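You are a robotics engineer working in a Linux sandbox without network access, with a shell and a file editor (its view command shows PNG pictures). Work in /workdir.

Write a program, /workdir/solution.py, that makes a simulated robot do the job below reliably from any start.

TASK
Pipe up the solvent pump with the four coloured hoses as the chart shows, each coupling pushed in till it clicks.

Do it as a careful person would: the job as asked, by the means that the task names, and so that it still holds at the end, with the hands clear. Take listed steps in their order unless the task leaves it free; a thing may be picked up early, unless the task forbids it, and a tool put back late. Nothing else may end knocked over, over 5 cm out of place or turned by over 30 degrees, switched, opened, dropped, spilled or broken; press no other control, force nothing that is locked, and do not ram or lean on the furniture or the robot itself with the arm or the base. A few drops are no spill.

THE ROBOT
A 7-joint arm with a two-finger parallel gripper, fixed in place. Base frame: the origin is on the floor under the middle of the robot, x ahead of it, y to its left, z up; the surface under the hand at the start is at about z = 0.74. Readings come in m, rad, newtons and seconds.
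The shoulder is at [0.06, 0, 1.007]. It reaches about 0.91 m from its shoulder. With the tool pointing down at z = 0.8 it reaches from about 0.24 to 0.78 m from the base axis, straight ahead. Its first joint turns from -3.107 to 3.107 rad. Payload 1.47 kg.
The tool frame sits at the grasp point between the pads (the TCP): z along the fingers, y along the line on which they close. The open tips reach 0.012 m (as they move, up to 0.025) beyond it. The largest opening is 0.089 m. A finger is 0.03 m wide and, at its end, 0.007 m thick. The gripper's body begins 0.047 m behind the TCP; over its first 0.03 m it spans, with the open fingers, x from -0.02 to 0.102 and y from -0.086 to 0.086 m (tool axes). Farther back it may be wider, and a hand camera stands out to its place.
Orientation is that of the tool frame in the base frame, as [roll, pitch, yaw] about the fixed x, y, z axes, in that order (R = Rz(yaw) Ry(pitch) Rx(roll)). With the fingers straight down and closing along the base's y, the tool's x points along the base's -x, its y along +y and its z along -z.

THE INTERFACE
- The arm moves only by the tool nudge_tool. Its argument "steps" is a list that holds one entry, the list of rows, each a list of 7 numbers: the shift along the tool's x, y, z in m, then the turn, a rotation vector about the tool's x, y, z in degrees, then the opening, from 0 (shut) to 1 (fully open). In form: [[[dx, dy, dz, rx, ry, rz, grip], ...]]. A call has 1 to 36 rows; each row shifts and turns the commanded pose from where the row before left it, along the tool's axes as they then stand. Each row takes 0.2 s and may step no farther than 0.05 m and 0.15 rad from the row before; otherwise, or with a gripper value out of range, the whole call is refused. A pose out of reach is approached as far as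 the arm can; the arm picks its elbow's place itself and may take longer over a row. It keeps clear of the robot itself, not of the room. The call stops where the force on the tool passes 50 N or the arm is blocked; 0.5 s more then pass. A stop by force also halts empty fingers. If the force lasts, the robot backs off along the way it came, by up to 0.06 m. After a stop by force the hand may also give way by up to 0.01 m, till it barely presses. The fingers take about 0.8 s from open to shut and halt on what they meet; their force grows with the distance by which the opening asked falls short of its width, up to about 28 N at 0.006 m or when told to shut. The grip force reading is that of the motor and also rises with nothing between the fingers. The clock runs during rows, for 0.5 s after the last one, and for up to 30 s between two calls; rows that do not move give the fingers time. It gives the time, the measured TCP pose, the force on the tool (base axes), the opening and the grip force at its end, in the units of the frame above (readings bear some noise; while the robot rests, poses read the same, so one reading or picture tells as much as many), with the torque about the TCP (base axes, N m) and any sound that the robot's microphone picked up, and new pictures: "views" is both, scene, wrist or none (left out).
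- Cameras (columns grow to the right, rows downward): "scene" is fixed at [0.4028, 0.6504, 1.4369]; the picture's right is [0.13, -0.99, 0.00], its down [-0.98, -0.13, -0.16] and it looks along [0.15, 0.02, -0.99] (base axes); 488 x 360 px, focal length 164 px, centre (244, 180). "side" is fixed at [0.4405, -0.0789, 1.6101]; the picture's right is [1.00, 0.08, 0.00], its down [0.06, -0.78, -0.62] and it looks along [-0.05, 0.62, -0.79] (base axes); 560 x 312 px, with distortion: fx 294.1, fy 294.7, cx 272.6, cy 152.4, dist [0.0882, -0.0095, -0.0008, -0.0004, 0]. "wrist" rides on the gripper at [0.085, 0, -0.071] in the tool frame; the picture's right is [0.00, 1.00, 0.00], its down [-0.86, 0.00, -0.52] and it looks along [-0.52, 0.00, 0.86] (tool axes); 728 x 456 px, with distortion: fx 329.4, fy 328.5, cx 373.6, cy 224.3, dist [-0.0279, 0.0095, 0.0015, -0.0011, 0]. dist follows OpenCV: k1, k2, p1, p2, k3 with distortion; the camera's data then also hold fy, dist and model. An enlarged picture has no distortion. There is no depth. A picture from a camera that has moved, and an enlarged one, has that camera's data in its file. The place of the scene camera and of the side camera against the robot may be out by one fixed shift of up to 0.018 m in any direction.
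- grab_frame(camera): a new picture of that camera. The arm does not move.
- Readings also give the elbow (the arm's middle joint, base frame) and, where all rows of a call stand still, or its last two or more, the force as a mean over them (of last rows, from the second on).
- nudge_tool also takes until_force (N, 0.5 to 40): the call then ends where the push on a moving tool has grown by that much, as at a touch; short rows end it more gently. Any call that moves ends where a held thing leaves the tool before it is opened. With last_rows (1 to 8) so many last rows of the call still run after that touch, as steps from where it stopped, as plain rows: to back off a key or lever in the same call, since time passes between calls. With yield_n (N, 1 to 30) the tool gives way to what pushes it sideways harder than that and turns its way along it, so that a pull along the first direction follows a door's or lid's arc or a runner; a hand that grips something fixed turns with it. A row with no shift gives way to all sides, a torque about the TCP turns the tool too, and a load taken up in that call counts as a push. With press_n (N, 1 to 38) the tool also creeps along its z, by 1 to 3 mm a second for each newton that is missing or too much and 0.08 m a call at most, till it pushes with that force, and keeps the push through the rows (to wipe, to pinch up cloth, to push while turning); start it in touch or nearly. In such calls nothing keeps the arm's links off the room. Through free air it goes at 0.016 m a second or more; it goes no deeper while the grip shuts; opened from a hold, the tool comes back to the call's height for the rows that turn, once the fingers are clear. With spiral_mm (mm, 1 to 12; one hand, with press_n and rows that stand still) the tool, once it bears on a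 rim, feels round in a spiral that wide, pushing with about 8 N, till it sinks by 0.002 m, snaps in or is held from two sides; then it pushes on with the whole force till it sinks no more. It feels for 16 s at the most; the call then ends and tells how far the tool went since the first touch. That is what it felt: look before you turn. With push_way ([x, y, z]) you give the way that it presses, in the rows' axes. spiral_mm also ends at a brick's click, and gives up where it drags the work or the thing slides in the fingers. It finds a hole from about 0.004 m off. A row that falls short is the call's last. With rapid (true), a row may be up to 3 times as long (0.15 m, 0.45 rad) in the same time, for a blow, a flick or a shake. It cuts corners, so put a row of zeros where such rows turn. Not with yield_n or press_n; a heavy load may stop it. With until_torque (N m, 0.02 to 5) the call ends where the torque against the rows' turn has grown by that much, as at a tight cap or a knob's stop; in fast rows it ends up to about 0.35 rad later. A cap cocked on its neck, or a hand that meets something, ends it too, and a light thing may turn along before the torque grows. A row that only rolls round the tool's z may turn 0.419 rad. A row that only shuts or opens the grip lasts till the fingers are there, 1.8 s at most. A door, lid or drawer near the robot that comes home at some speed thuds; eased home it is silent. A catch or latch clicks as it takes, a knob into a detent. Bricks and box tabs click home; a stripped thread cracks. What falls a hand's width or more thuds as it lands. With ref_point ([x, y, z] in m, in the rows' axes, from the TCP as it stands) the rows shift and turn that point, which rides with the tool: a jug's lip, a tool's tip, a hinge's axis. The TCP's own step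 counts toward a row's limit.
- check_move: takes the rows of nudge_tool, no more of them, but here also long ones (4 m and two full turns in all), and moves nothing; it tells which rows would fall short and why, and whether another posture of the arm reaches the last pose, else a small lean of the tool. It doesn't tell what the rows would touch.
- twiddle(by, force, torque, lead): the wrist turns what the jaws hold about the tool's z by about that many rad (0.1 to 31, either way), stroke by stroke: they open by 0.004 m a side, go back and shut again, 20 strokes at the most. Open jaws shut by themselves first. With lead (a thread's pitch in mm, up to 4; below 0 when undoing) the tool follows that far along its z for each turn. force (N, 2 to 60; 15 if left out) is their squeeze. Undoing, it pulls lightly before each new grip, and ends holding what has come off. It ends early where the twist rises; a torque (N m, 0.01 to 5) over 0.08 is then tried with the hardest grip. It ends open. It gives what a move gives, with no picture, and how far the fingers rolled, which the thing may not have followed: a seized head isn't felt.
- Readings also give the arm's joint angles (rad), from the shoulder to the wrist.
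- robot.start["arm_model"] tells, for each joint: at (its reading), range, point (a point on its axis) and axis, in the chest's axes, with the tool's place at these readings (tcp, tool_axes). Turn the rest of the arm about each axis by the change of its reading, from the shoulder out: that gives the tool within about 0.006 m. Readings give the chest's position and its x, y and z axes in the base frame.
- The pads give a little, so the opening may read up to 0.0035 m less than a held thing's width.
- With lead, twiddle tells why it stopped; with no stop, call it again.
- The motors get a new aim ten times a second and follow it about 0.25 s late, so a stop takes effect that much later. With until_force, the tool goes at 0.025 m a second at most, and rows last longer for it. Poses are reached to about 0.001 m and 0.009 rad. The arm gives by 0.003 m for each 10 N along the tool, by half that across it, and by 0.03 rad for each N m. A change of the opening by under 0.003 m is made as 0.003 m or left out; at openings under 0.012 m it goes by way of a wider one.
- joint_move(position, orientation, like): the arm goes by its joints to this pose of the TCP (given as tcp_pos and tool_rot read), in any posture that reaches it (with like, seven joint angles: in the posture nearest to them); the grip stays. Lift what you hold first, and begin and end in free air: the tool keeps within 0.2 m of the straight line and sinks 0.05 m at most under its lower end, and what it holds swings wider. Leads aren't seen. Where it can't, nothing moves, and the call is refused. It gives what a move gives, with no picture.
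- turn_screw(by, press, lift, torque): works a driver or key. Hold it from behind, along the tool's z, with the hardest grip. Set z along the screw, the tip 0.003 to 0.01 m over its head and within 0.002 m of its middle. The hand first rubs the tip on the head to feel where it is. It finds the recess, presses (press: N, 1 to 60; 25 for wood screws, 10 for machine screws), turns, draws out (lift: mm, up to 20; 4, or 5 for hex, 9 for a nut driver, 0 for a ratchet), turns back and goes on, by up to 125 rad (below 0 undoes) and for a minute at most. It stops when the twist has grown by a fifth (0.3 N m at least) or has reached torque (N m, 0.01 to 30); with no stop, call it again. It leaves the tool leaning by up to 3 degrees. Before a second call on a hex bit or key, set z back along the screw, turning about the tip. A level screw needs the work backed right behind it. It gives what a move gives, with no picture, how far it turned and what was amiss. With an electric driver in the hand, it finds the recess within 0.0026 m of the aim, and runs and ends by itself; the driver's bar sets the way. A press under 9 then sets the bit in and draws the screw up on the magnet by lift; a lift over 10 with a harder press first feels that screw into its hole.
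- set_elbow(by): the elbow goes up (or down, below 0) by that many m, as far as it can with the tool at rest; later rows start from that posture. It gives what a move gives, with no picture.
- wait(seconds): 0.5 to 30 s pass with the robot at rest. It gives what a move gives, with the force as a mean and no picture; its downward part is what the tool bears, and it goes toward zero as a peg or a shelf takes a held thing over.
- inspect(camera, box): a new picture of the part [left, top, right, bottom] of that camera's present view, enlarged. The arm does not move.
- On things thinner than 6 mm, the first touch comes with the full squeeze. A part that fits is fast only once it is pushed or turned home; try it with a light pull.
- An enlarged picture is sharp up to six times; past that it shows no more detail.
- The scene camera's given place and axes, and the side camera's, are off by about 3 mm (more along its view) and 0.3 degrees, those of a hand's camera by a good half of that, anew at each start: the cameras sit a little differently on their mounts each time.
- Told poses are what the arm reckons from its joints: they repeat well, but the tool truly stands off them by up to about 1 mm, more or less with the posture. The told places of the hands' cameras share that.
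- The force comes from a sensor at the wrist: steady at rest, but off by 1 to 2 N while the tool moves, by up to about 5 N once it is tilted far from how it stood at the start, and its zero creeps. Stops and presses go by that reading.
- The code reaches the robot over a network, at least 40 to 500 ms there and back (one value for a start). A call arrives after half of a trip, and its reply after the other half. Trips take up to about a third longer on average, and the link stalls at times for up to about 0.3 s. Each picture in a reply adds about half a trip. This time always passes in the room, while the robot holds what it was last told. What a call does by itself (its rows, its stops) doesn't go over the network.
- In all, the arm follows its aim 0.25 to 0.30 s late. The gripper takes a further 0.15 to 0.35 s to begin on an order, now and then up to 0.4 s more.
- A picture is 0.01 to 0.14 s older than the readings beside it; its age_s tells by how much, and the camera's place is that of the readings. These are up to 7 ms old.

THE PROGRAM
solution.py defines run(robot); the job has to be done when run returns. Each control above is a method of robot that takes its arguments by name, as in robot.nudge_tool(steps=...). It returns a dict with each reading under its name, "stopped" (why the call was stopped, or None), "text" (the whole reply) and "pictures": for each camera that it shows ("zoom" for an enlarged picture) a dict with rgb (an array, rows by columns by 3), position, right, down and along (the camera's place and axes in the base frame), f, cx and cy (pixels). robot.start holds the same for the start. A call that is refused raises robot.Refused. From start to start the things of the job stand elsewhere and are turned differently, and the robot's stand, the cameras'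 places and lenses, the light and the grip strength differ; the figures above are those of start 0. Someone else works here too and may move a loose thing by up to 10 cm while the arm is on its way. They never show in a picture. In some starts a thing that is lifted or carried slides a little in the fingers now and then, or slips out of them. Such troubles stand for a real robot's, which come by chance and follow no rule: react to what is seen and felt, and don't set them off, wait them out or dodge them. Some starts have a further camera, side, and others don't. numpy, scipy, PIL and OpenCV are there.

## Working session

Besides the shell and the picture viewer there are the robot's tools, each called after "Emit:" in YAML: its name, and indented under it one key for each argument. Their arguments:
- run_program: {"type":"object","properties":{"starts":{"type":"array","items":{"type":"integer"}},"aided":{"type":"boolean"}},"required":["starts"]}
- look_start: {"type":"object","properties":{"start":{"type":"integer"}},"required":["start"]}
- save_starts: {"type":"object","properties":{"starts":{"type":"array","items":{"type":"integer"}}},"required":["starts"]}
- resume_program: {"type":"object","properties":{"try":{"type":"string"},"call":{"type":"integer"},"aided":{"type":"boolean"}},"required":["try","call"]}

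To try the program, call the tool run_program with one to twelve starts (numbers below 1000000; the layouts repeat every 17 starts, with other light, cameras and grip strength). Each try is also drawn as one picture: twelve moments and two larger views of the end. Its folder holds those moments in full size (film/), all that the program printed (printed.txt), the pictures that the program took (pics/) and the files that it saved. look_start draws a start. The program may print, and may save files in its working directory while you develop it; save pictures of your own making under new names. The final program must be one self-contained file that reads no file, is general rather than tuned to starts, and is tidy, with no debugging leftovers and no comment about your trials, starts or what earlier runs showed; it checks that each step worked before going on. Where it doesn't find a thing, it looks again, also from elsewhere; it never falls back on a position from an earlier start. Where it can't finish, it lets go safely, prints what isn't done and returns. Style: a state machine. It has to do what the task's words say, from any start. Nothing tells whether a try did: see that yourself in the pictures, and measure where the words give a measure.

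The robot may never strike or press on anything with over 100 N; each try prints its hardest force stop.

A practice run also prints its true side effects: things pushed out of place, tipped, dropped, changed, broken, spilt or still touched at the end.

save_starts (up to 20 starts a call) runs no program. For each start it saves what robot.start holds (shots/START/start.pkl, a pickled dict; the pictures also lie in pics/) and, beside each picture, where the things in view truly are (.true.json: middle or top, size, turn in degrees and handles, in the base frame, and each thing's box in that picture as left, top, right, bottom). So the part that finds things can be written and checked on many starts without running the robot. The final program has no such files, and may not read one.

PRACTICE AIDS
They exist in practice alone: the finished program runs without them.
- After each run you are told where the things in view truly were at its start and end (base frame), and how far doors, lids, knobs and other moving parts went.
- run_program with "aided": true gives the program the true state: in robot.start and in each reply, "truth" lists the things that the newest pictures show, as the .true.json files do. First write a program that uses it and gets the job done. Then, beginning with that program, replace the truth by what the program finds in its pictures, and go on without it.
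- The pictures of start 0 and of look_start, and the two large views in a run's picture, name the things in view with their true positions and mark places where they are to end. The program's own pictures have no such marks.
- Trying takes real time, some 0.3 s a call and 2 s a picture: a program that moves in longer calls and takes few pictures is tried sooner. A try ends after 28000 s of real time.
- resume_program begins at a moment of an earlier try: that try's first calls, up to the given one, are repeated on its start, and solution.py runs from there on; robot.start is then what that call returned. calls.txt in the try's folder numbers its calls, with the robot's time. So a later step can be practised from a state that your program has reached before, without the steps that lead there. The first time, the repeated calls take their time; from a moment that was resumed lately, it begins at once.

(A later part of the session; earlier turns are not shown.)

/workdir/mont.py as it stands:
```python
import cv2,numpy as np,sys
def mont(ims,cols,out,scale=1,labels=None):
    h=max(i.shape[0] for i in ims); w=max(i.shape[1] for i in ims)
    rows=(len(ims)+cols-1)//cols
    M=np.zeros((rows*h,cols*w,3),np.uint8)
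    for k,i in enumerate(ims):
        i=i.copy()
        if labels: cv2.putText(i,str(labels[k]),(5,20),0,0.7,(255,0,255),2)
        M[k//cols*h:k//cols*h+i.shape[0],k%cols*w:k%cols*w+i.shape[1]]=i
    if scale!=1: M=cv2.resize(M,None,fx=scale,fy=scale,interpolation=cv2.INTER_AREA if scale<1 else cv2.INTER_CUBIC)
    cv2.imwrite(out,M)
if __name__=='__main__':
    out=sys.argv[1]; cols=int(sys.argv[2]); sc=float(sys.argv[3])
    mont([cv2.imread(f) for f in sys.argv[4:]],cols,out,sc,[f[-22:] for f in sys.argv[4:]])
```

```bash
cd /workdir && cat parts/p2b_hoses.py && sed -n 1,30p parts/p2a_ports.py && cat dev.py | head -120
```

```text
# ---------------------------------------------------------------------------- couplings and hoses

SLEEVE_RADIUS, NIPPLE_RADIUS, HOSE_RADIUS = 0.0078, 0.0036, 0.00245
CONE_BASE_RADIUS, CONE_END_RADIUS = 0.0045, 0.0034
CONE_END, SLEEVE_REAR, SLEEVE_FRONT, NIPPLE_END = -0.0228, -0.0124, 0.0116, 0.0225
CHAMFER = 0.0006
RESTING_HEIGHT = 0.0075
HOSE_LENGTH = 0.3

# weight, and places along and across a coupling where its colour is to be seen (or, below 0, is not)
COUPLING_PATTERN = [(0.6, list(product([-0.009, -0.003, 0.003, 0.009], [-0.005, 0.0, 0.005]))),
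                    (0.4, [(-0.027, 0.0), (-0.030, 0.0), (-0.033, 0.0), (-0.036, 0.0)]),
                    (-0.3, [(-0.018, 0.0), (0.019, 0.0)]),
                    (-0.3, [(0.027, 0.0), (0.031, 0.0), (0.035, 0.0)]),
                    (-0.8, list(product([-0.008, 0.0, 0.008], [-0.011, 0.011])))]


class Coupling:
    """A coupling's middle and the way its nipple points."""

    def __init__(self, colour, values):
        self.colour, self.values = colour, np.array(values, float)
        self.middle, self.heading, self.pitch = self.values[:3], wrap(values[3]), values[4]
        self.axis = heading_vector(self.heading, self.pitch)
        self.side = heading_vector(self.heading + np.pi / 2)

    def at(self, along, across=0.0):
        return self.middle + np.multiply.outer(along, self.axis) + np.multiply.outer(across, self.side)

    def balls(self):
        """Balls (middle, radius) that make up its body and the stub of hose behind it."""
        along, radii = np.array([(s, SLEEVE_RADIUS) for s in np.linspace(-0.007, 0.006, 4)]
                                + [(s, NIPPLE_RADIUS) for s in (-0.028, -0.022, -0.017, 0.015, 0.02)]).T
        return np.c_[self.at(along), radii]

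    def in_line(self, view, points):
        """Which points that view sees in line with the sleeve."""
        rays = points - view.position
        rays /= np.linalg.norm(rays, axis=1, keepdims=True)
        gaps = np.cross(rays[:, None], self.at(np.linspace(-0.009, 0.009, 4)) - view.position)
        return np.linalg.norm(gaps, axis=2).min(axis=1) < SLEEVE_RADIUS + 0.003

    def outline(self, view, held):
        """The borders of its coloured parts as that view has them. In the fingers, its sides don't count."""
        sight = view.position - self.middle
        ahead = sight @ self.axis
        near = sight - ahead * self.axis
        graze = np.arccos(SLEEVE_RADIUS / max(np.linalg.norm(near), 0.01))
        near /= np.linalg.norm(near)
        front, rear = ahead > SLEEVE_FRONT, ahead < SLEEVE_REAR
        arc = np.linspace(-1.0, 1.0, 7)
        flanks = np.pi + np.array([-1.0, -0.85, 0.85, 1.0])
        # place along the axis, radius, angles from the near side, way out along the axis (0: sideways), shown
        arcs = [(s, SLEEVE_RADIUS, [-graze, graze], 0, not held) for s in np.linspace(-0.0095, 0.009, 7)] + [
            (SLEEVE_FRONT - CHAMFER, SLEEVE_RADIUS, 0.9 * arc, 1, not front),
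            (SLEEVE_FRONT, NIPPLE_RADIUS, 0.6 * arc, 1, front),
            (SLEEVE_FRONT, SLEEVE_RADIUS - CHAMFER, flanks, 1, front),
            (SLEEVE_REAR + CHAMFER / 2, SLEEVE_RADIUS - CHAMFER / 2, arc, -1, not rear),
            (SLEEVE_REAR, CONE_BASE_RADIUS, (1.3 if held else 0.8) * arc, -1, rear),
            (SLEEVE_REAR, SLEEVE_RADIUS - CHAMFER, flanks, -1, rear),
            (CONE_END, HOSE_RADIUS if rear else CONE_END_RADIUS, (1.0 if held else 0.4) * arc[::2], 1, True)]
        along, radius, angle, way, shown = np.array([(s, r, a, w, k) for s, r, angles, w, k in arcs for a in angles]).T
        radial = np.outer(np.cos(angle), near) + np.outer(np.sin(angle), np.cross(self.axis, near))
        sideways = (way == 0)[:, None]
        return (self.at(along) + radius[:, None] * radial, np.where(sideways, self.axis, np.cross(self.axis, radial)),
                np.where(sideways, radial, np.outer(way, self.axis)), shown > 0)

    def refined(self, views, spread, reaches, held=False):
        """The coupling fitted to these views, and the share of its outline that matched in each."""
        values, shares = fit_outline(lambda trial, view: Coupling(self.colour, trial).outline(view, held), self.values,
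                                     spread, [(view, view.tint(self.colour)) for view in views], reaches)
        return Coupling(self.colour, values), shares

    def likeness(self, views):
        """1 where the views show sleeve, white gap and hose in their places, with nothing beside or ahead."""
        score = 0.0
        for weight, places in COUPLING_PATTERN:
            points = self.at(*np.array(places).T)
            hits = seen = 0.0
            for view in views:
                pixels = view.project(points)
                shown = sample(view.open, pixels, 0)
                hits += shown @ sample(view.mask(self.colour), pixels, 0)
                seen += shown.sum()
            score += weight * (hits + 0.3) / (seen + 1.0)
        return score


class Scene:
    """What several views agree on within a box (in the row's axes): the couplings, and points along each hose."""

    def __init__(self, row, views, low, high):
        self.row, self.views = row, views
        grid = np.mgrid[tuple(slice(a, b, 0.0025) for a, b in zip(low, high))]
        points = row.to_base(grid.reshape(3, -1).T)
        coloured = [np.any([view.mask(colour) for colour in HUES], axis=0).astype(np.uint8) for view in views]
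        for view, mask in zip(views, coloured):
            bare = view.open * (1 - cv2.dilate(mask, np.ones((3, 3), np.uint8)))
            points = points[sample(bare, view.project(points), 0) == 0]
        pixels = [view.project(points) for view in views]
        shown = [sample(view.open, p, 0) > 0 for view, p in zip(views, pixels)]
        self.couplings, self.hoses = [], {}
        for colour in HUES:
            hits, girth = [], np.inf
            for view, other, p, seen in zip(views, coloured, pixels, shown):
                own = view.mask(colour).astype(np.uint8)
                mended = cv2.morphologyEx(own, cv2.MORPH_CLOSE, np.ones((7, 7), np.uint8)) * other
                size = sample(cv2.distanceTransform(mended, cv2.DIST_L2, 5), p) - 0.4
                hidden = (sample(other, p, 0) > 0) & (sample(mended, p, 0) == 0)
                hits.append(seen & (sample(own.astype(np.float32), p) > 0.3))
                girth = np.where(seen & ~hidden, np.minimum(girth, size * view.depth(points) / view.focal[0]), girth)
            filled = (np.sum(hits, axis=0) >= np.clip(np.sum(shown, axis=0), 2, 3)) & (girth > 0.0)
            hose, hits = points[filled], np.array(hits)[:, filled]
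            for coupling in self.find_couplings(colour, hose, girth[filled]):
                hits &= ~np.array([coupling.in_line(view, hose) for view in views])
                self.couplings.append(coupling)
            self.hoses[colour] = self.trace(colour, hose[hits.sum(axis=0) >= 2])

    def find_couplings(self, colour, points, girth):
        """Try the places where the hose's colour is as thick as a sleeve."""
        views = [view.only(colour) for view in self.views]
        local = self.row.to_row(points)
        girth = np.where((local[:, 0] < 0.04) & (local[:, 2] > 0.006) & (local[:, 2] < 0.05), girth, 0)
        found = []
        for _ in range(5):
            if not len(girth) or girth.max() < 0.0035:
                break
            around = np.linalg.norm(points - points[np.argmax(girth)], axis=1)
            middle = points[(around < 0.014) & (girth > 0.7 * girth.max())].mean(axis=0)
            girth = np.where(around < 0.018, 0, girth)
            trials = [max((Coupling(colour, [*(middle + shift * heading_vector(heading)), heading, 0.0])
                           for heading in np.radians(np.arange(first, first + 60, 10)) for shift in (-0.004, 0, 0.004)),
                          key=lambda trial: trial.likeness(views)) for first in range(0, 360, 60)]
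            fits = []
            for trial in sorted(trials, key=lambda trial: -trial.likeness(views))[:2]:
                coupling, shares = trial.refined(views, [0.005, 0.005, 0.005, 0.3, 0.2], (0.004, 0.003, 0.002))
                seated = self.row.port_of(coupling) is not None
                fits.append((coupling.likeness(views) + 0.5 * np.sort(shares)[-2:].mean() + 0.3 * seated, coupling))
            found.append(max(fits, key=lambda item: item[0]))
        best = []
        for quality, coupling in sorted(found, key=lambda item: -item[0]):
            if quality > 0.95 and all(np.linalg.norm(coupling.middle - other.middle) > 0.014 for other in best):
                best.append(coupling)
        return best[:2]

    def trace(self, colour, points):
        """Thin the space that a hose fills down to points along its middle, 5 mm or so apart."""
        tree, free, middles = cKDTree(points * [1, 1, 0.4]), np.ones(len(points), bool), np.zeros((0, 3))
        crowds = tree.query_ball_point(tree.data, 0.0045)
        for index in np.argsort([-len(crowd) for crowd in crowds]):
            if free[index] and len(crowds[index]) > 2:
                free[crowds[index]] = False
                middles = np.vstack([middles, points[crowds[index]].mean(axis=0)])
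        steps = 0.001 * np.mgrid[-3:4, -3:4, -8:9:2].reshape(3, -1).T
        near = (middles[:, None] + steps).reshape(-1, 3)
        score = sum(sample(cv2.GaussianBlur(view.mask(colour).astype(np.float32), (0, 0), 1.5), view.project(near))
                    for view in self.views)
        weights = (np.exp(8 * score) * (near[:, 2] > self.row.table + 0.001)).reshape(len(middles), len(steps))
        return middles + weights @ steps / (weights.sum(axis=1, keepdims=True) + 1e-9)

    def obstacles(self, couplings, colour=None):
        """Balls on these couplings and on all hoses but the one of that colour."""
        return np.vstack([hose_balls(points) for own, points in self.hoses.items() if own != colour]
                         + [coupling.balls() for coupling in couplings])

    def height_near(self, point):
        """How high above the table the hoses reach round that point."""
        points = np.vstack(list(self.hoses.values()))
        return np.max(points[np.linalg.norm(points[:, :2] - point[:2], axis=1) < 0.1, 2] - self.row.table, initial=0.0)

    def shows(self, colour, port):
        """How well the views agree that a sleeve of that colour stands in front of the port, from 0 to 1."""
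        points = self.row.port(port) - np.outer([0.006, 0.012, 0.018], self.row.inward)
        views = [view.only(colour) for view in self.views]
        shown = np.array([sample(view.open, view.project(points), 0) > 0 for view in views])
        hits = np.array([sample(view.mask(colour), view.project(points), 0) for view in views])
        return (hits[shown].sum() + 1) / (shown.sum() + 1)

    def gap_at(self, port):
        """How far the sleeve that was found in this port stands off the face."""
        return max((-self.row.to_row(coupling.middle)[0] - SLEEVE_FRONT for coupling in self.couplings
                    if self.row.port_of(coupling) == port), default=0.0)

    def lies_under(self, colour, other):
        """Whether the other hose cuts this one in two, in more than one view."""
        votes = 0
        for view in self.views:
            _, pieces = cv2.connectedComponents(view.mask(colour).astype(np.uint8))
            touching = (pieces > 0) & (cv2.dilate(view.mask(other).astype(np.uint8), np.ones((5, 5), np.uint8)) > 0)
            pixels = np.argwhere(touching & (np.bincount(pieces.ravel())[pieces] > 12))
            pairs = pixels[cKDTree(pixels).query_pairs(14, output_type="ndarray")]
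            votes += np.any(pieces[pairs[:, 0, 0], pairs[:, 0, 1]] != pieces[pairs[:, 1, 0], pairs[:, 1, 1]])
        return votes >= 2


def hose_balls(points):
    return np.c_[points, np.full(len(points), HOSE_RADIUS)]


def length_along(trace, start):
    """How far along the hose each point of its trace lies from the start; hidden stretches are bridged."""
    points = np.vstack([start, trace])
    steps = np.linalg.norm(points[:, None] - points, axis=2)
    return dijkstra(np.where(steps < 0.012, steps, np.where(steps < 0.04, 1.4 * steps, 0)), indices=0)[1:]
# ---------------------------------------------------------------------------- the apparatus

PORT_NAMES = ["SOLVENT", "FILL", "DRAIN", "A IN", "A OUT", "B IN", "B OUT", "WASTE"]
PORT_OFFSETS = np.array([0.225, 0.138, 0.086, 0.015, -0.037, -0.093, -0.145, -0.225])
TABLE = 0.74
PORT_HEIGHT = 0.030
RING_RADIUS, HOLE_RADIUS = 0.012, 0.00425


class Row:
    """The row of ports. Its own axes: into the face, to the left along it, and up from the table."""

    def __init__(self, x, y, table, heading):
        self.values = np.array([x, y, table, heading], float)
        self.origin, self.table, self.heading = self.values[:3], table, heading
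        self.axes = turn(heading * UP)
        self.inward, self.left = self.axes[:, 0], self.axes[:, 1]

    def to_base(self, points):
        return self.origin + np.asarray(points) @ self.axes.T

    def to_row(self, points):
        return (points - self.origin) @ self.axes

    def port(self, index):
        return self.to_base([0.0, PORT_OFFSETS[index], PORT_HEIGHT])

    def port_of(self, coupling):
        """The port that this coupling sticks in, if any."""
        inward, left, height = self.to_row(coupling.middle)


# ======================= development shim (not part of the final program)
import pickle, time as _time
np.set_printoptions(suppress=True, linewidth=220, precision=4)
_TRUTH = {}
class _Spy:
    def __init__(self, robot):
        self._r = robot; self.start = robot.start; self.Refused = robot.Refused; self.n = 0
    def __getattr__(self, name):
        f = getattr(self._r, name)
        def g(**k):
            r = f(**k); self.n += 1
            if 'tcp_pos' in r: print(self.n, name, r['time'], r['tcp_pos'], r['tool_rot'], r['wrist_force'], r['opening'], r['joint angles'], r.get('stopped') or '', k if name == 'joint_move' else '', file=moves, flush=True)
            if r.get('truth') and r.get('pictures'): _TRUTH['t'] = r['truth']
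            if r.get('stopped'): print('      call', self.n, name, 'stopped:', r['stopped'][:60], r.get('wrist_force'), file=log)
            if r.get('heard') and r['heard'] != 'snap': print('      call', self.n, 'heard', r['heard'], file=log)
            return r
        return g
def _cmp(c):
    T = [t for t in _TRUTH.get('t', []) if t['name'] == c.colour + ' coupling']
    if not T: return ''
    t = min(T, key=lambda t: np.linalg.norm(c.middle - t['centre']))
    return f"err {((c.middle-t['centre'])*1000).round(1)} h {np.degrees(wrap(c.heading-np.radians(t['yaw']+90))):.1f} p {np.degrees(c.pitch):.1f} tilt {t['tilt']}"
def _desc(j, c):
    return f"{c.colour}{(j.row.to_row(c.middle)*1000).round().astype(int).tolist()}h{np.degrees(wrap(c.heading-j.row.heading)):.0f}p{np.degrees(c.pitch):.0f}"
def _draw(sc, res=0.0015):
    W, H = int(.86/res), int(.47/res); im = np.full((H, W, 3), 235, np.uint8)
    px = lambda P: (lambda L: np.c_[(0.43-L[:, 1])/res, (0.14-L[:, 0])/res].astype(int))(sc.row.to_row(np.reshape(P, (-1, 3))))
    col = {'red': (0, 0, 220), 'green': (0, 150, 0), 'blue': (220, 60, 0), 'yellow': (0, 180, 220)}
    cv2.line(im, (int(.17/res), int(.14/res)), (int(.69/res), int(.14/res)), (0, 0, 0), 1)
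    for k in range(8): cv2.circle(im, tuple(px(sc.row.port(k))[0].tolist()), 3, (0, 0, 0), -1)
    for c, P in sc.hoses.items():
        for q, p in zip(px(P), P): cv2.circle(im, tuple(q.tolist()), 1 + int(p[2]-sc.row.table > .008), col[c], -1)
    for c in sc.couplings:
        a, b, d = [tuple(q.tolist()) for q in px(c.at(np.array([-.008, .008, .0225])))]
        cv2.line(im, a, b, col[c.colour], int(.013/res)); cv2.line(im, a, d, (0, 0, 0), 1)
    return im
_FITS = []; _MOVES = []
_ref = Coupling.refined
def _refined(self, *a, **k):
    r = _ref(self, *a, **k); _FITS.append(r); return r
Coupling.refined = _refined
_take = Arm.take
def _took(self, reply):
    _take(self, reply); _MOVES.append((self.position, self.force))
Arm.take = _took
def _save(j, n):
    d = {k: v for k, v in vars(j).items() if k in ('offset', 'white', 'chart', 'lookouts', 'plugged', 'rounds', 'failures', 'mishaps', 'colour', 'port', 'held', 'socket', 'lowest', 'attempts')}
    d['row'] = j.row.values; d['target'] = j.target and (j.target.colour, j.target.values)
    _SAVED[n] = pickle.loads(pickle.dumps(d)); pickle.dump(_SAVED, open('states.pkl', 'wb'))
_SAVED = {}
def run(robot):
    global log, moves
    log = open('log.txt', 'w'); moves = open('moves.txt', 'w')
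    spy = _Spy(robot)
    if 'DEV_START' in globals():
        s0 = pickle.load(open(f'/workdir/shots/{DEV_START % 17}/start.pkl', 'rb')); spy.start = {**s0, **{k: v for k, v in robot.start.items() if k != 'pictures'}}
    j = Job(spy); state = j.find_ports; t0 = _time.time()
    if 'DEV_START' in globals():
        j.first_view = View(robot.grab_frame(camera='wrist')['pictures']['wrist'])
    if 'DEV_BEGIN' in globals(): state = DEV_BEGIN(j)
    while state is not None:
        name = state.__name__; n0 = spy.n; _FITS.clear(); _MOVES.clear()
        state = state(); a = j.arm; nxt = state and state.__name__
        s = f"[{spy.n} t{a.reply['time']:.0f} r{_time.time()-t0:.0f}] {name}: "
        try:
            _save(j, spy.n)
            if name in ('find_ports', 'calibrate'): s += f"{j.row.values} off {(j.offset*1000).round(1)}"
            if name == 'study_chart': s += str(j.chart)
            if name == 'survey':
                s += f"#{j.rounds} " + ' '.join(_desc(j, c) for k in HUES for c in j.loose(k)) + f" | in {sorted(j.plugged)}"
                s += ' gaps ' + str([round(j.scene.gap_at(p) * 1000, 1) for p in sorted(j.plugged)]) + ' shows ' + str([round(float(j.scene.shows(c, p)), 1) for p in sorted(j.plugged) for c in j.chart if p in j.chart[c]])
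                cv2.imwrite(f'scene{j.rounds:02d}.png', _draw(j.scene))
                pickle.dump((j.row.values, j.offset, j.white, j.plugged, spy.n), open(f'scene{j.rounds:02d}.pkl', 'wb'))
            if name == 'choose' and nxt != 'finish': s += ' '.join(f"{o[2][0]}{'' if o[4] is None else o[4]}{o[1].__name__.split('_')[-1][:2]}:{o[0]:.1f}" for o in j.options)
            if name == 'next_option': s += f"{nxt} {j.colour} {j.target and _desc(j, j.target)} {j.port}"
            if name == 'grasp': s += f"{_cmp(_FITS[-1][0])} sh {np.round(_FITS[0][1], 2)} open {a.opening} z {(a.position[2]-j.row.table)*1000:.1f} held {j.held and ((j.held[0]*1000).round(1), round(float(j.held[1]), 2))} -> {nxt}"
            if name == 'carry': s += f"open {a.opening} F {a.force} -> {nxt}"
            if name == 'align': s += f"{_cmp(j.in_hand(*j.held))} sh {[round(float(f[1][0]), 2) for f in _FITS]} held {(j.held[0]*1000).round(1)} -> {nxt}"
            if name in ('push', 'shove'):
                k = 0 if name == 'push' else max(0, len(_MOVES) - 14)
                P = np.array([m[0] for m in _MOVES[k:]]); F = np.array([m[1] for m in _MOVES[k:]]); P = (P - P[0]) @ j.row.axes * 1000; F = -(F - F[0]) @ j.row.axes
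                s += f"{'snap' if a.sounds['snap'] else ''} " + ' '.join(f"{p[0]-3:.1f}/{f[0]:.0f}({f[1]:.0f},{f[2]:.0f})" for p, f in zip(P[1:], F[1:])) + f" off {P[-2,1:].round(1)} -> {nxt}"
            if name == 'take_hose': s += f"from {j.plan[0].opening} open {a.opening} z {(a.position[2] - j.row.table) * 1000:.1f} path {[(j.row.to_row(p) * 1000).round().astype(int).tolist() for p, _ in [j.plan[0][1:3]] + j.plan[1]]} -> {nxt}"
        except Exception as e: s += ' DEV ' + repr(e)
        if name not in ('let_go', 'withdraw', 'prepare_pull') and not (name == 'carry' and nxt == 'align'): print(s, file=log, flush=True)
def _restore(j, D, n):
    S = pickle.load(open(f'/workdir/runs/{D}/states.pkl', 'rb')); d = dict(S[max(k for k in S if k <= n)])
    j.row = Row(*d.pop('row')); t = d.pop('target'); j.target = t and Coupling(*t); vars(j).update(d)
_follow = Job.follow
def _followed(self, c):
    print('      follow from', _desc(self, c), file=log)
    n = len(_FITS); _set = self.settled; seen = []
    self.settled = lambda a, v: (seen.append(_set(a, v)), seen[-1])[1]
    r = _follow(self, c); del self.settled
    print('      follow saw', [_desc(self, s) for s in seen], '->', _desc(self, r), file=log, flush=True)
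    return r
Job.follow = _followed
```

```bash
cd /workdir && ls runs/027_start113 && grep -E '^(17[0-9]|18[0-9]|19[0-9])' runs/027_start113/moves.txt | cut -c1-330; tail -20 runs/027_start113/log.txt | cut -c1-250; cat runs/027_start113/printed.txt | tail
```

```text
calls.txt
film
film.png
log.txt
moves.txt
pics
printed.txt
scene01.pkl
scene01.png
scene02.pkl
scene02.png
scene03.pkl
scene03.png
scene04.pkl
scene04.png
solution.py
states.pkl
170 nudge_tool 361.4 [0.2843, 0.2474, 0.8764] [-3.138, 0.007, -2.154] [-0.4, 0.3, -0.2] 0.0315 [2.911, 0.644, -2.096, 2.616, 0.667, 0.991, 2.466]  
172 nudge_tool 362.9 [0.3342, 0.2149, 0.8518] [-3.14, 0.007, -2.154] [-0.4, -0.1, -0.4] 0.0315 [2.714, 0.471, -2.03, 2.613, 0.585, 0.833, 2.375]  
174 nudge_tool 366.5 [0.3346, 0.2152, 0.7997] [-3.14, 0.003, -2.171] [-0.3, 0.0, -0.3] 0.0315 [2.485, 0.288, -1.754, 2.658, 0.518, 0.597, 2.456]  
175 nudge_tool 368.4 [0.3351, 0.2164, 0.7699] [-3.14, 0.0, -2.17] [-0.5, 0.2, -0.4] 0.0315 [2.08, 0.213, -1.333, 2.667, 0.469, 0.468, 2.496]  
176 nudge_tool 369.9 [0.3345, 0.2163, 0.7646] [3.141, 0.0, -2.17] [-1.0, 0.1, 0.6] 0.0321 [2.009, 0.229, -1.255, 2.663, 0.51, 0.457, 2.466]  
177 nudge_tool 371.5 [0.3348, 0.2162, 0.765] [3.141, 0.0, -2.17] [-0.2, -0.7, 1.9] 0.0147 [2.012, 0.227, -1.26, 2.663, 0.506, 0.457, 2.47]  
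178 nudge_tool 373.1 [0.333, 0.2132, 0.7848] [3.141, 0.0, -2.171] [-0.3, 0.0, -0.5] 0.0147 [2.356, 0.222, -1.623, 2.676, 0.456, 0.522, 2.503]  
179 nudge_tool 375.1 [0.3361, 0.2153, 0.8182] [-3.141, 0.002, -2.17] [-0.5, 0.1, -0.6] 0.0147 [2.599, 0.342, -1.885, 2.639, 0.531, 0.682, 2.44]  
180 nudge_tool 382.9 [0.3476, 0.2276, 0.9881] [3.142, 0.0, -2.281] [-0.4, 0.2, -0.7] 0.0147 [2.775, 0.599, -2.279, 2.316, 0.464, 1.276, 2.539] stopped in row 10: the arm was blocked (arm near the robot's body); the commanded pose is now the measured one 
181 nudge_tool 383.7 [0.3477, 0.2276, 0.9881] [3.142, 0.0, -2.281] [-0.6, 0.0, -1.1] 0.0147 [2.775, 0.599, -2.278, 2.316, 0.464, 1.276, 2.538] stopped in row 1: the arm was blocked (arm near the robot's body); the commanded pose is now the measured one 
182 nudge_tool 385.4 [0.3477, 0.2276, 0.9882] [3.142, 0.0, -2.281] [-0.5, 0.2, -0.5] 0.0255 [2.775, 0.599, -2.278, 2.316, 0.464, 1.276, 2.538]  
183 nudge_tool 386.1 [0.3477, 0.2276, 0.9882] [3.142, 0.0, -2.281] [-0.6, 0.0, -0.6] 0.0255 [2.775, 0.599, -2.278, 2.316, 0.464, 1.276, 2.538] stopped in row 1: the arm was blocked (arm near the robot's body); the commanded pose is now the measured one 
184 nudge_tool 386.9 [0.3477, 0.2276, 0.9883] [3.142, 0.0, -2.281] [-0.5, 0.1, -0.6] 0.0357 [2.773, 0.6, -2.278, 2.316, 0.466, 1.276, 2.538] stopped in row 1: the arm was blocked (arm near the robot's body); the commanded pose is now the measured one 
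185 nudge_tool 387.7 [0.3477, 0.2276, 0.9882] [3.142, 0.0, -2.281] [-0.6, -0.2, -0.7] 0.0603 [2.773, 0.6, -2.278, 2.316, 0.466, 1.276, 2.538] stopped in row 1: the arm was blocked (arm near the robot's body); the commanded pose is now the measured one 
186 nudge_tool 388.4 [0.3477, 0.2276, 0.9882] [3.142, 0.0, -2.281] [-0.6, -0.1, -0.8] 0.0645 [2.773, 0.6, -2.278, 2.316, 0.466, 1.276, 2.538] stopped in row 1: the arm was blocked (arm near the robot's body); the commanded pose is now the measured one 
187 nudge_tool 389.2 [0.3477, 0.2276, 0.9882] [3.142, 0.0, -2.281] [-0.5, 0.1, -0.7] 0.0885 [2.773, 0.6, -2.276, 2.316, 0.466, 1.276, 2.536] stopped in row 1: the arm was blocked (arm near the robot's body); the commanded pose is now the measured one 
188 nudge_tool 390.0 [0.3476, 0.2276, 0.9884] [3.142, 0.0, -2.281] [-0.5, 0.3, -0.7] 0.0717 [2.772, 0.6, -2.276, 2.314, 0.468, 1.278, 2.536] stopped in row 1: the arm was blocked (arm near the robot's body); the commanded pose is now the measured one 
189 nudge_tool 390.8 [0.3476, 0.2275, 0.9883] [3.142, 0.0, -2.281] [-0.4, 0.2, -0.4] 0.0255 [2.77, 0.602, -2.276, 2.314, 0.468, 1.278, 2.534] stopped in row 1: the arm was blocked (arm near the robot's body); the commanded pose is now the measured one 
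190 nudge_tool 391.6 [0.3476, 0.2276, 0.9883] [3.142, 0.0, -2.281] [-0.5, 0.0, -0.6] 0.0525 [2.768, 0.602, -2.274, 2.314, 0.469, 1.278, 2.534] stopped in row 1: the arm was blocked (arm near the robot's body); the commanded pose is now the measured one 
191 nudge_tool 392.4 [0.3477, 0.2276, 0.9884] [3.142, 0.0, -2.281] [-0.9, 0.2, -0.6] 0.0888 [2.766, 0.604, -2.272, 2.314, 0.469, 1.279, 2.532] stopped in row 1: the arm was blocked (arm near the robot's body); the commanded pose is now the measured one 
192 nudge_tool 393.2 [0.3476, 0.2276, 0.9885] [3.142, 0.0, -2.281] [-0.6, 0.0, -0.7] 0.0708 [2.766, 0.604, -2.272, 2.314, 0.471, 1.281, 2.532] stopped in row 1: the arm was blocked (arm near the robot's body); the commanded pose is now the measured one 
193 nudge_tool 394.0 [0.3476, 0.2275, 0.9884] [3.142, 0.0, -2.281] [-0.7, -0.1, -0.4] 0.0399 [2.765, 0.606, -2.271, 2.314, 0.471, 1.281, 2.531] stopped in row 1: the arm was blocked (arm near the robot's body); the commanded pose is now the measured one 
[167 t350 r484] survey: #4 red[-56, 121, 9]h-11p2 red[-36, 222, 10]h-13p5 green[-153, 78, 10]h12p0 green[-165, 184, 10]h12p-0 blue[-42, -130, 9]h-6p3 blue[-55, -233, 9]h-6p2 | in [2, 5] gaps [np.float64(-0.3), np.float64(0.1)] shows [1.0, 1.0]
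[167 t350 r484] choose: g4gr:-1.1 g1gr:-1.1 b3gr:-0.9 r6gr:-0.9 r7gr:-0.2 b0gr:-0.1 gfe:5.0 bfe:5.0 rfe:5.5
[167 t350 r484] next_option: grasp green green[-153, 78, 10]h12p0 4
[177 t372 r504] grasp:  sh [0.92 0.94] open 0.0147 z 26.4 held (array([-6.5,  0. , 18.9]), 0.0) -> carry
      call 180 nudge_tool stopped: stopped in row 10: the arm was blocked (arm near the robot's [-0.4, 0.2, -0.7]
      call 181 nudge_tool stopped: stopped in row 1: the arm was blocked (arm near the robot's  [-0.6, 0.0, -1.1]
[181 t384 r529] carry: open 0.0147 F [-0.6  0.  -1.1] -> let_go
      call 182 heard thud
      call 183 nudge_tool stopped: stopped in row 1: the arm was blocked (arm near the robot's  [-0.6, 0.0, -0.6]
      call 184 nudge_tool stopped: stopped in row 1: the arm was blocked (arm near the robot's  [-0.5, 0.1, -0.6]
      call 185 nudge_tool stopped: stopped in row 1: the arm was blocked (arm near the robot's  [-0.6, -0.2, -0.7]
      call 186 nudge_tool stopped: stopped in row 1: the arm was blocked (arm near the robot's  [-0.6, -0.1, -0.8]
      call 187 nudge_tool stopped: stopped in row 1: the arm was blocked (arm near the robot's  [-0.5, 0.1, -0.7]
      call 188 nudge_tool stopped: stopped in row 1: the arm was blocked (arm near the robot's  [-0.5, 0.3, -0.7]
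      call 189 nudge_tool stopped: stopped in row 1: the arm was blocked (arm near the robot's  [-0.4, 0.2, -0.4]
      call 190 nudge_tool stopped: stopped in row 1: the arm was blocked (arm near the robot's  [-0.5, 0.0, -0.6]
      call 191 nudge_tool stopped: stopped in row 1: the arm was blocked (arm near the robot's  [-0.9, 0.2, -0.6]
      call 192 nudge_tool stopped: stopped in row 1: the arm was blocked (arm near the robot's  [-0.6, 0.0, -0.7]
      call 193 nudge_tool stopped: stopped in row 1: the arm was blocked (arm near the robot's  [-0.7, -0.1, -0.4]
[193 t394 r539] finish: 
Not connected: SOLVENT, FILL, A IN, A OUT, B OUT, WASTE
```

```bash
cd /workdir && grep -E '^(33[0-9]|34[0-9]|35[0-9])' runs/027_start247/moves.txt | cut -c1-400
```

```text
330 nudge_tool 835.6 [0.4463, -0.1036, 0.7937] [-3.136, 0.003, 3.136] [0.0, 0.2, 0.3] 0.02 [1.185, 0.719, -1.429, 2.426, 0.995, 0.885, 2.178]  
331 nudge_tool 837.2 [0.4467, -0.1036, 0.7878] [-3.136, 0.003, 3.138] [0.1, -0.2, 1.2] 0.02 [1.168, 0.721, -1.405, 2.426, 1.011, 0.873, 2.169]  
332 nudge_tool 838.9 [0.4467, -0.1037, 0.7879] [-3.136, 0.003, 3.138] [0.0, -0.3, 0.7] 0.0099 [1.169, 0.721, -1.405, 2.426, 1.011, 0.873, 2.169]  
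333 nudge_tool 840.4 [0.4468, -0.1044, 0.7879] [-3.136, 0.003, 3.138] [0.1, -0.2, 0.3] 0.0099 [1.164, 0.721, -1.403, 2.424, 1.009, 0.873, 2.168]  
334 nudge_tool 842.2 [0.4506, -0.1042, 0.7883] [-3.136, 0.003, 3.138] [-0.4, 0.1, 0.8] 0.0099 [1.154, 0.726, -1.395, 2.412, 1.009, 0.876, 2.173]  
335 nudge_tool 843.7 [0.4527, -0.1032, 0.7892] [3.142, 0.0, -3.14] [0.1, -0.1, 0.5] 0.0099 [1.147, 0.724, -1.393, 2.402, 1.002, 0.885, 2.175]  
336 nudge_tool 845.1 [0.4539, -0.1034, 0.7888] [3.142, -0.002, -3.14] [-2.6, -0.2, 0.3] 0.0099 [1.14, 0.728, -1.386, 2.395, 1.0, 0.89, 2.176]  
337 nudge_tool 846.6 [0.4546, -0.103, 0.7888] [3.14, -0.007, -3.14] [-5.2, 0.4, 0.0] 0.0099 [1.136, 0.73, -1.384, 2.389, 0.995, 0.895, 2.18]  
338 nudge_tool 848.1 [0.455, -0.1027, 0.7881] [3.138, -0.005, -3.14] [-9.4, 1.2, -0.8] 0.0104 [1.133, 0.728, -1.379, 2.389, 1.0, 0.894, 2.178]  
339 nudge_tool 849.5 [0.4552, -0.1027, 0.7876] [3.136, -0.011, -3.14] [-12.8, 1.9, -0.9] 0.0104 [1.126, 0.731, -1.375, 2.384, 0.995, 0.899, 2.182]  
340 nudge_tool 851.0 [0.4554, -0.1023, 0.7872] [3.142, -0.009, -3.14] [-14.7, 1.6, -0.6] 0.0104 [1.131, 0.733, -1.375, 2.386, 0.997, 0.894, 2.183]  
341 nudge_tool 852.4 [0.4556, -0.1019, 0.7869] [-3.14, -0.007, -3.14] [-18.4, 2.2, -1.0] 0.0104 [1.133, 0.733, -1.374, 2.388, 1.0, 0.89, 2.183]  
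342 nudge_tool 853.9 [0.4552, -0.1018, 0.7869] [-3.14, 0.002, 3.136] [-18.6, 2.4, -1.9] 0.0104 [1.14, 0.73, -1.377, 2.395, 1.009, 0.881, 2.183]  
343 nudge_tool 855.3 [0.4558, -0.0999, 0.7882] [3.135, -0.002, -3.136] [-19.6, 3.1, -2.1] 0.0109 [1.136, 0.724, -1.379, 2.389, 1.002, 0.89, 2.178]  
344 nudge_tool 856.8 [0.4558, -0.0993, 0.789] [3.134, -0.002, 3.142] [-19.2, 3.9, -2.1] 0.0109 [1.141, 0.724, -1.382, 2.389, 1.0, 0.894, 2.185]  
345 nudge_tool 858.3 [0.456, -0.098, 0.79] [-3.14, 0.003, -3.136] [-17.8, 4.4, -1.3] 0.0109 [1.157, 0.724, -1.389, 2.396, 1.0, 0.885, 2.187]  
346 nudge_tool 859.7 [0.4566, -0.0978, 0.7889] [-3.138, -0.002, 3.14] [-17.9, 3.9, 0.1] 0.0109 [1.154, 0.73, -1.384, 2.391, 1.0, 0.887, 2.196]  
347 nudge_tool 861.2 [0.4567, -0.0973, 0.7875] [-3.136, 0.0, 3.14] [-17.4, 3.1, 0.7] 0.0109 [1.152, 0.731, -1.379, 2.393, 1.005, 0.883, 2.197]  
348 nudge_tool 862.6 [0.4566, -0.0974, 0.7869] [3.14, 0.002, -3.142] [-17.9, 3.2, 0.8] 0.0109 [1.145, 0.728, -1.374, 2.393, 1.009, 0.883, 2.189]  
349 nudge_tool 864.1 [0.4578, -0.0954, 0.7854] [3.14, 0.003, -3.142] [-15.6, 3.8, -0.9] 0.0112 [1.145, 0.728, -1.367, 2.393, 1.016, 0.878, 2.19]  
350 nudge_tool 866.1 [0.4564, -0.0949, 0.7849] [-3.14, -0.005, 3.134] [-24.9, 2.9, 1.2] 0.0024 [1.145, 0.733, -1.367, 2.391, 1.007, 0.885, 2.203]  
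351 nudge_tool 867.5 [0.462, -0.0951, 0.786] [-3.138, 0.01, 3.142] [0.2, 0.4, 0.3] 0.0088 [1.141, 0.731, -1.363, 2.384, 1.018, 0.874, 2.194] stopped in row 3: the force on the tool passed its limit at 99 N (the readings are from after the stop); the commanded pose is now the measured one 
352 nudge_tool 868.9 [0.4611, -0.0944, 0.7868] [-3.136, 0.01, 3.14] [0.1, -0.1, 0.4] 0.0104 [1.152, 0.73, -1.37, 2.389, 1.016, 0.873, 2.197]  
353 nudge_tool 870.4 [0.4636, -0.0949, 0.7868] [3.142, 0.0, 3.14] [0.0, 0.2, 0.1] 0.0104 [1.133, 0.735, -1.36, 2.37, 1.005, 0.89, 2.204]  
354 nudge_tool 871.8 [0.4657, -0.0949, 0.7878] [3.142, 0.0, 3.14] [0.2, -0.2, 0.4] 0.0104 [1.127, 0.737, -1.36, 2.361, 1.002, 0.895, 2.208]  
355 nudge_tool 873.3 [0.4685, -0.095, 0.788] [3.142, 0.0, -3.135] [0.1, -0.1, 0.0] 0.0104 [1.119, 0.738, -1.353, 2.353, 1.0, 0.897, 2.203]  
356 nudge_tool 874.6 [0.4665, -0.0958, 0.7878] [3.14, 0.0, 3.14] [0.0, -0.1, 0.0] 0.0104 [1.122, 0.737, -1.356, 2.36, 1.002, 0.895, 2.208]  
357 nudge_tool 876.4 [0.4665, -0.0958, 0.7878] [3.14, 0.0, 3.14] [0.1, -0.2, -0.1] 0.0224 [1.122, 0.737, -1.356, 2.36, 1.002, 0.895, 2.208]  
358 nudge_tool 879.7 [0.4654, -0.0952, 0.8476] [3.14, 0.0, 3.14] [-0.3, -0.4, 0.2] 0.0224 [1.279, 0.703, -1.588, 2.344, 0.864, 1.019, 2.279]  
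359 nudge_tool 890.9 [0.3673, -0.0952, 1.009] [3.14, 0.0, 3.14] [0.2, -0.2, 0.1] 0.0605 [1.684, 0.908, -2.316, 2.367, 0.62, 1.506, 2.227]  
```

```bash
cd /workdir && grep -n -E 'shove|#1[01] |#9 ' runs/027_start247/log.txt | cut -c1-700; cat wv.py | head -40; cat ms.sh; sed -n 320,360p runs/027_start247/calls.txt | cut -c1-200
```

```text
50:[300 t736 r1021] survey: #9 red[-130, -22, 8]h-33p-1 red[-86, 126, 8]h-7p1 yellow[-69, -31, 12]h-10p-23 green[-82, 184, 8]h36p-5 green[-24, 98, 7]h34p-3 blue[-62, -129, 8]h-2p3 blue[-59, -51, 8]h-13p1 | in [5] gaps [np.float64(2.9)] shows [1.0]
56:[324 t809 r1101] survey: #10 red[-130, -22, 8]h-33p-0 red[-86, 127, 8]h-7p1 yellow[-17, -92, 29]h-4p8 yellow[-74, -33, 12]h-10p-23 green[-82, 184, 8]h36p-4 green[-24, 99, 7]h34p-3 blue[-62, -129, 8]h-2p3 blue[-59, -51, 8]h-14p-0 | in [] gaps [] shows []
58:[324 t809 r1101] next_option: shove yellow yellow[-17, -92, 29]h-4p8 5
61:[356 t875 r1187] shove:  -3.0/-0(-1,-0) -2.8/-1(-1,-1) -2.2/-2(-1,-2) -2.1/-2(0,-3) -2.2/-2(0,-3) -1.0/-4(0,-2) -2.4/-2(-1,-2) 3.2/-1(0,-8) 2.3/-20(3,-2) 4.8/-20(3,-2) 6.9/-20(3,-2) 9.7/-20(3,-2) 7.7/-19(3,-2) off [ 4.9 -0.2] -> let_go
62:[369 t904 r1225] survey: #11 red[-131, -24, 8]h-35p0 red[-86, 127, 8]h-7p2 yellow[-104, -62, 12]h-94p19 yellow[-159, -128, 16]h-164p27 green[-82, 184, 8]h36p-4 green[-24, 99, 7]h34p-3 blue[-56, -117, 8]h-46p0 blue[-59, -143, 8]h-2p4 | in [] gaps [] shows []
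# python3 wv.py DIR:k[:view] ...  -> montage of one survey view per round
from t4 import *
ims=[];L=[]
for a in sys.argv[1:]:
    p=a.split(':'); row,V=views_of('runs/'+p[0],int(p[1])); v=V[int(p[2]) if len(p)>2 else 2]
    ims.append(cv2.rotate(v.rgb[20:330,60:668,::-1].clip(0,255).astype(np.uint8),cv2.ROTATE_180)); L.append(a)
mont(ims,3,'v/a.png',1,L)
#!/bin/bash
# montage of scenes: ms.sh run first last [cols]
python3 - "$@" <<'P'
from mont import *
import glob
D=sys.argv[1]; F=sorted(glob.glob(f'runs/{D}/scene*.png'))[int(sys.argv[2])-1:int(sys.argv[3])]
mont([cv2.imread(f)[55:290,40:540] for f in F],int(sys.argv[4]) if len(sys.argv)>4 else 5,'v/a.png',0.7,[f[-6:-4] for f in F])
P
320 802.5 s grab_frame
321 804.8 s nudge_tool
322 805.2 s grab_frame
323 808.7 s nudge_tool
324 809.0 s grab_frame
325 825.3 s nudge_tool
326 826.8 s joint_move
327 828.4 s joint_move
328 830.5 s nudge_tool
329 833.5 s nudge_tool
330 835.6 s nudge_tool
331 837.2 s nudge_tool
332 838.9 s nudge_tool
333 840.4 s nudge_tool
334 842.2 s nudge_tool
335 843.7 s nudge_tool
336 845.1 s nudge_tool
337 846.6 s nudge_tool
338 848.1 s nudge_tool
339 849.5 s nudge_tool
340 851.0 s nudge_tool
341 852.4 s nudge_tool
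342 853.9 s nudge_tool
343 855.3 s nudge_tool
344 856.8 s nudge_tool
345 858.3 s nudge_tool
346 859.7 s nudge_tool
347 861.2 s nudge_tool
348 862.6 s nudge_tool
349 864.1 s nudge_tool
350 866.1 s nudge_tool
351 867.5 s nudge_tool
352 868.9 s nudge_tool
353 870.4 s nudge_tool
354 871.8 s nudge_tool
355 873.3 s nudge_tool
356 874.6 s nudge_tool
357 876.4 s nudge_tool
358 879.7 s nudge_tool
359 890.9 s nudge_tool
360 893.0 s nudge_tool
```

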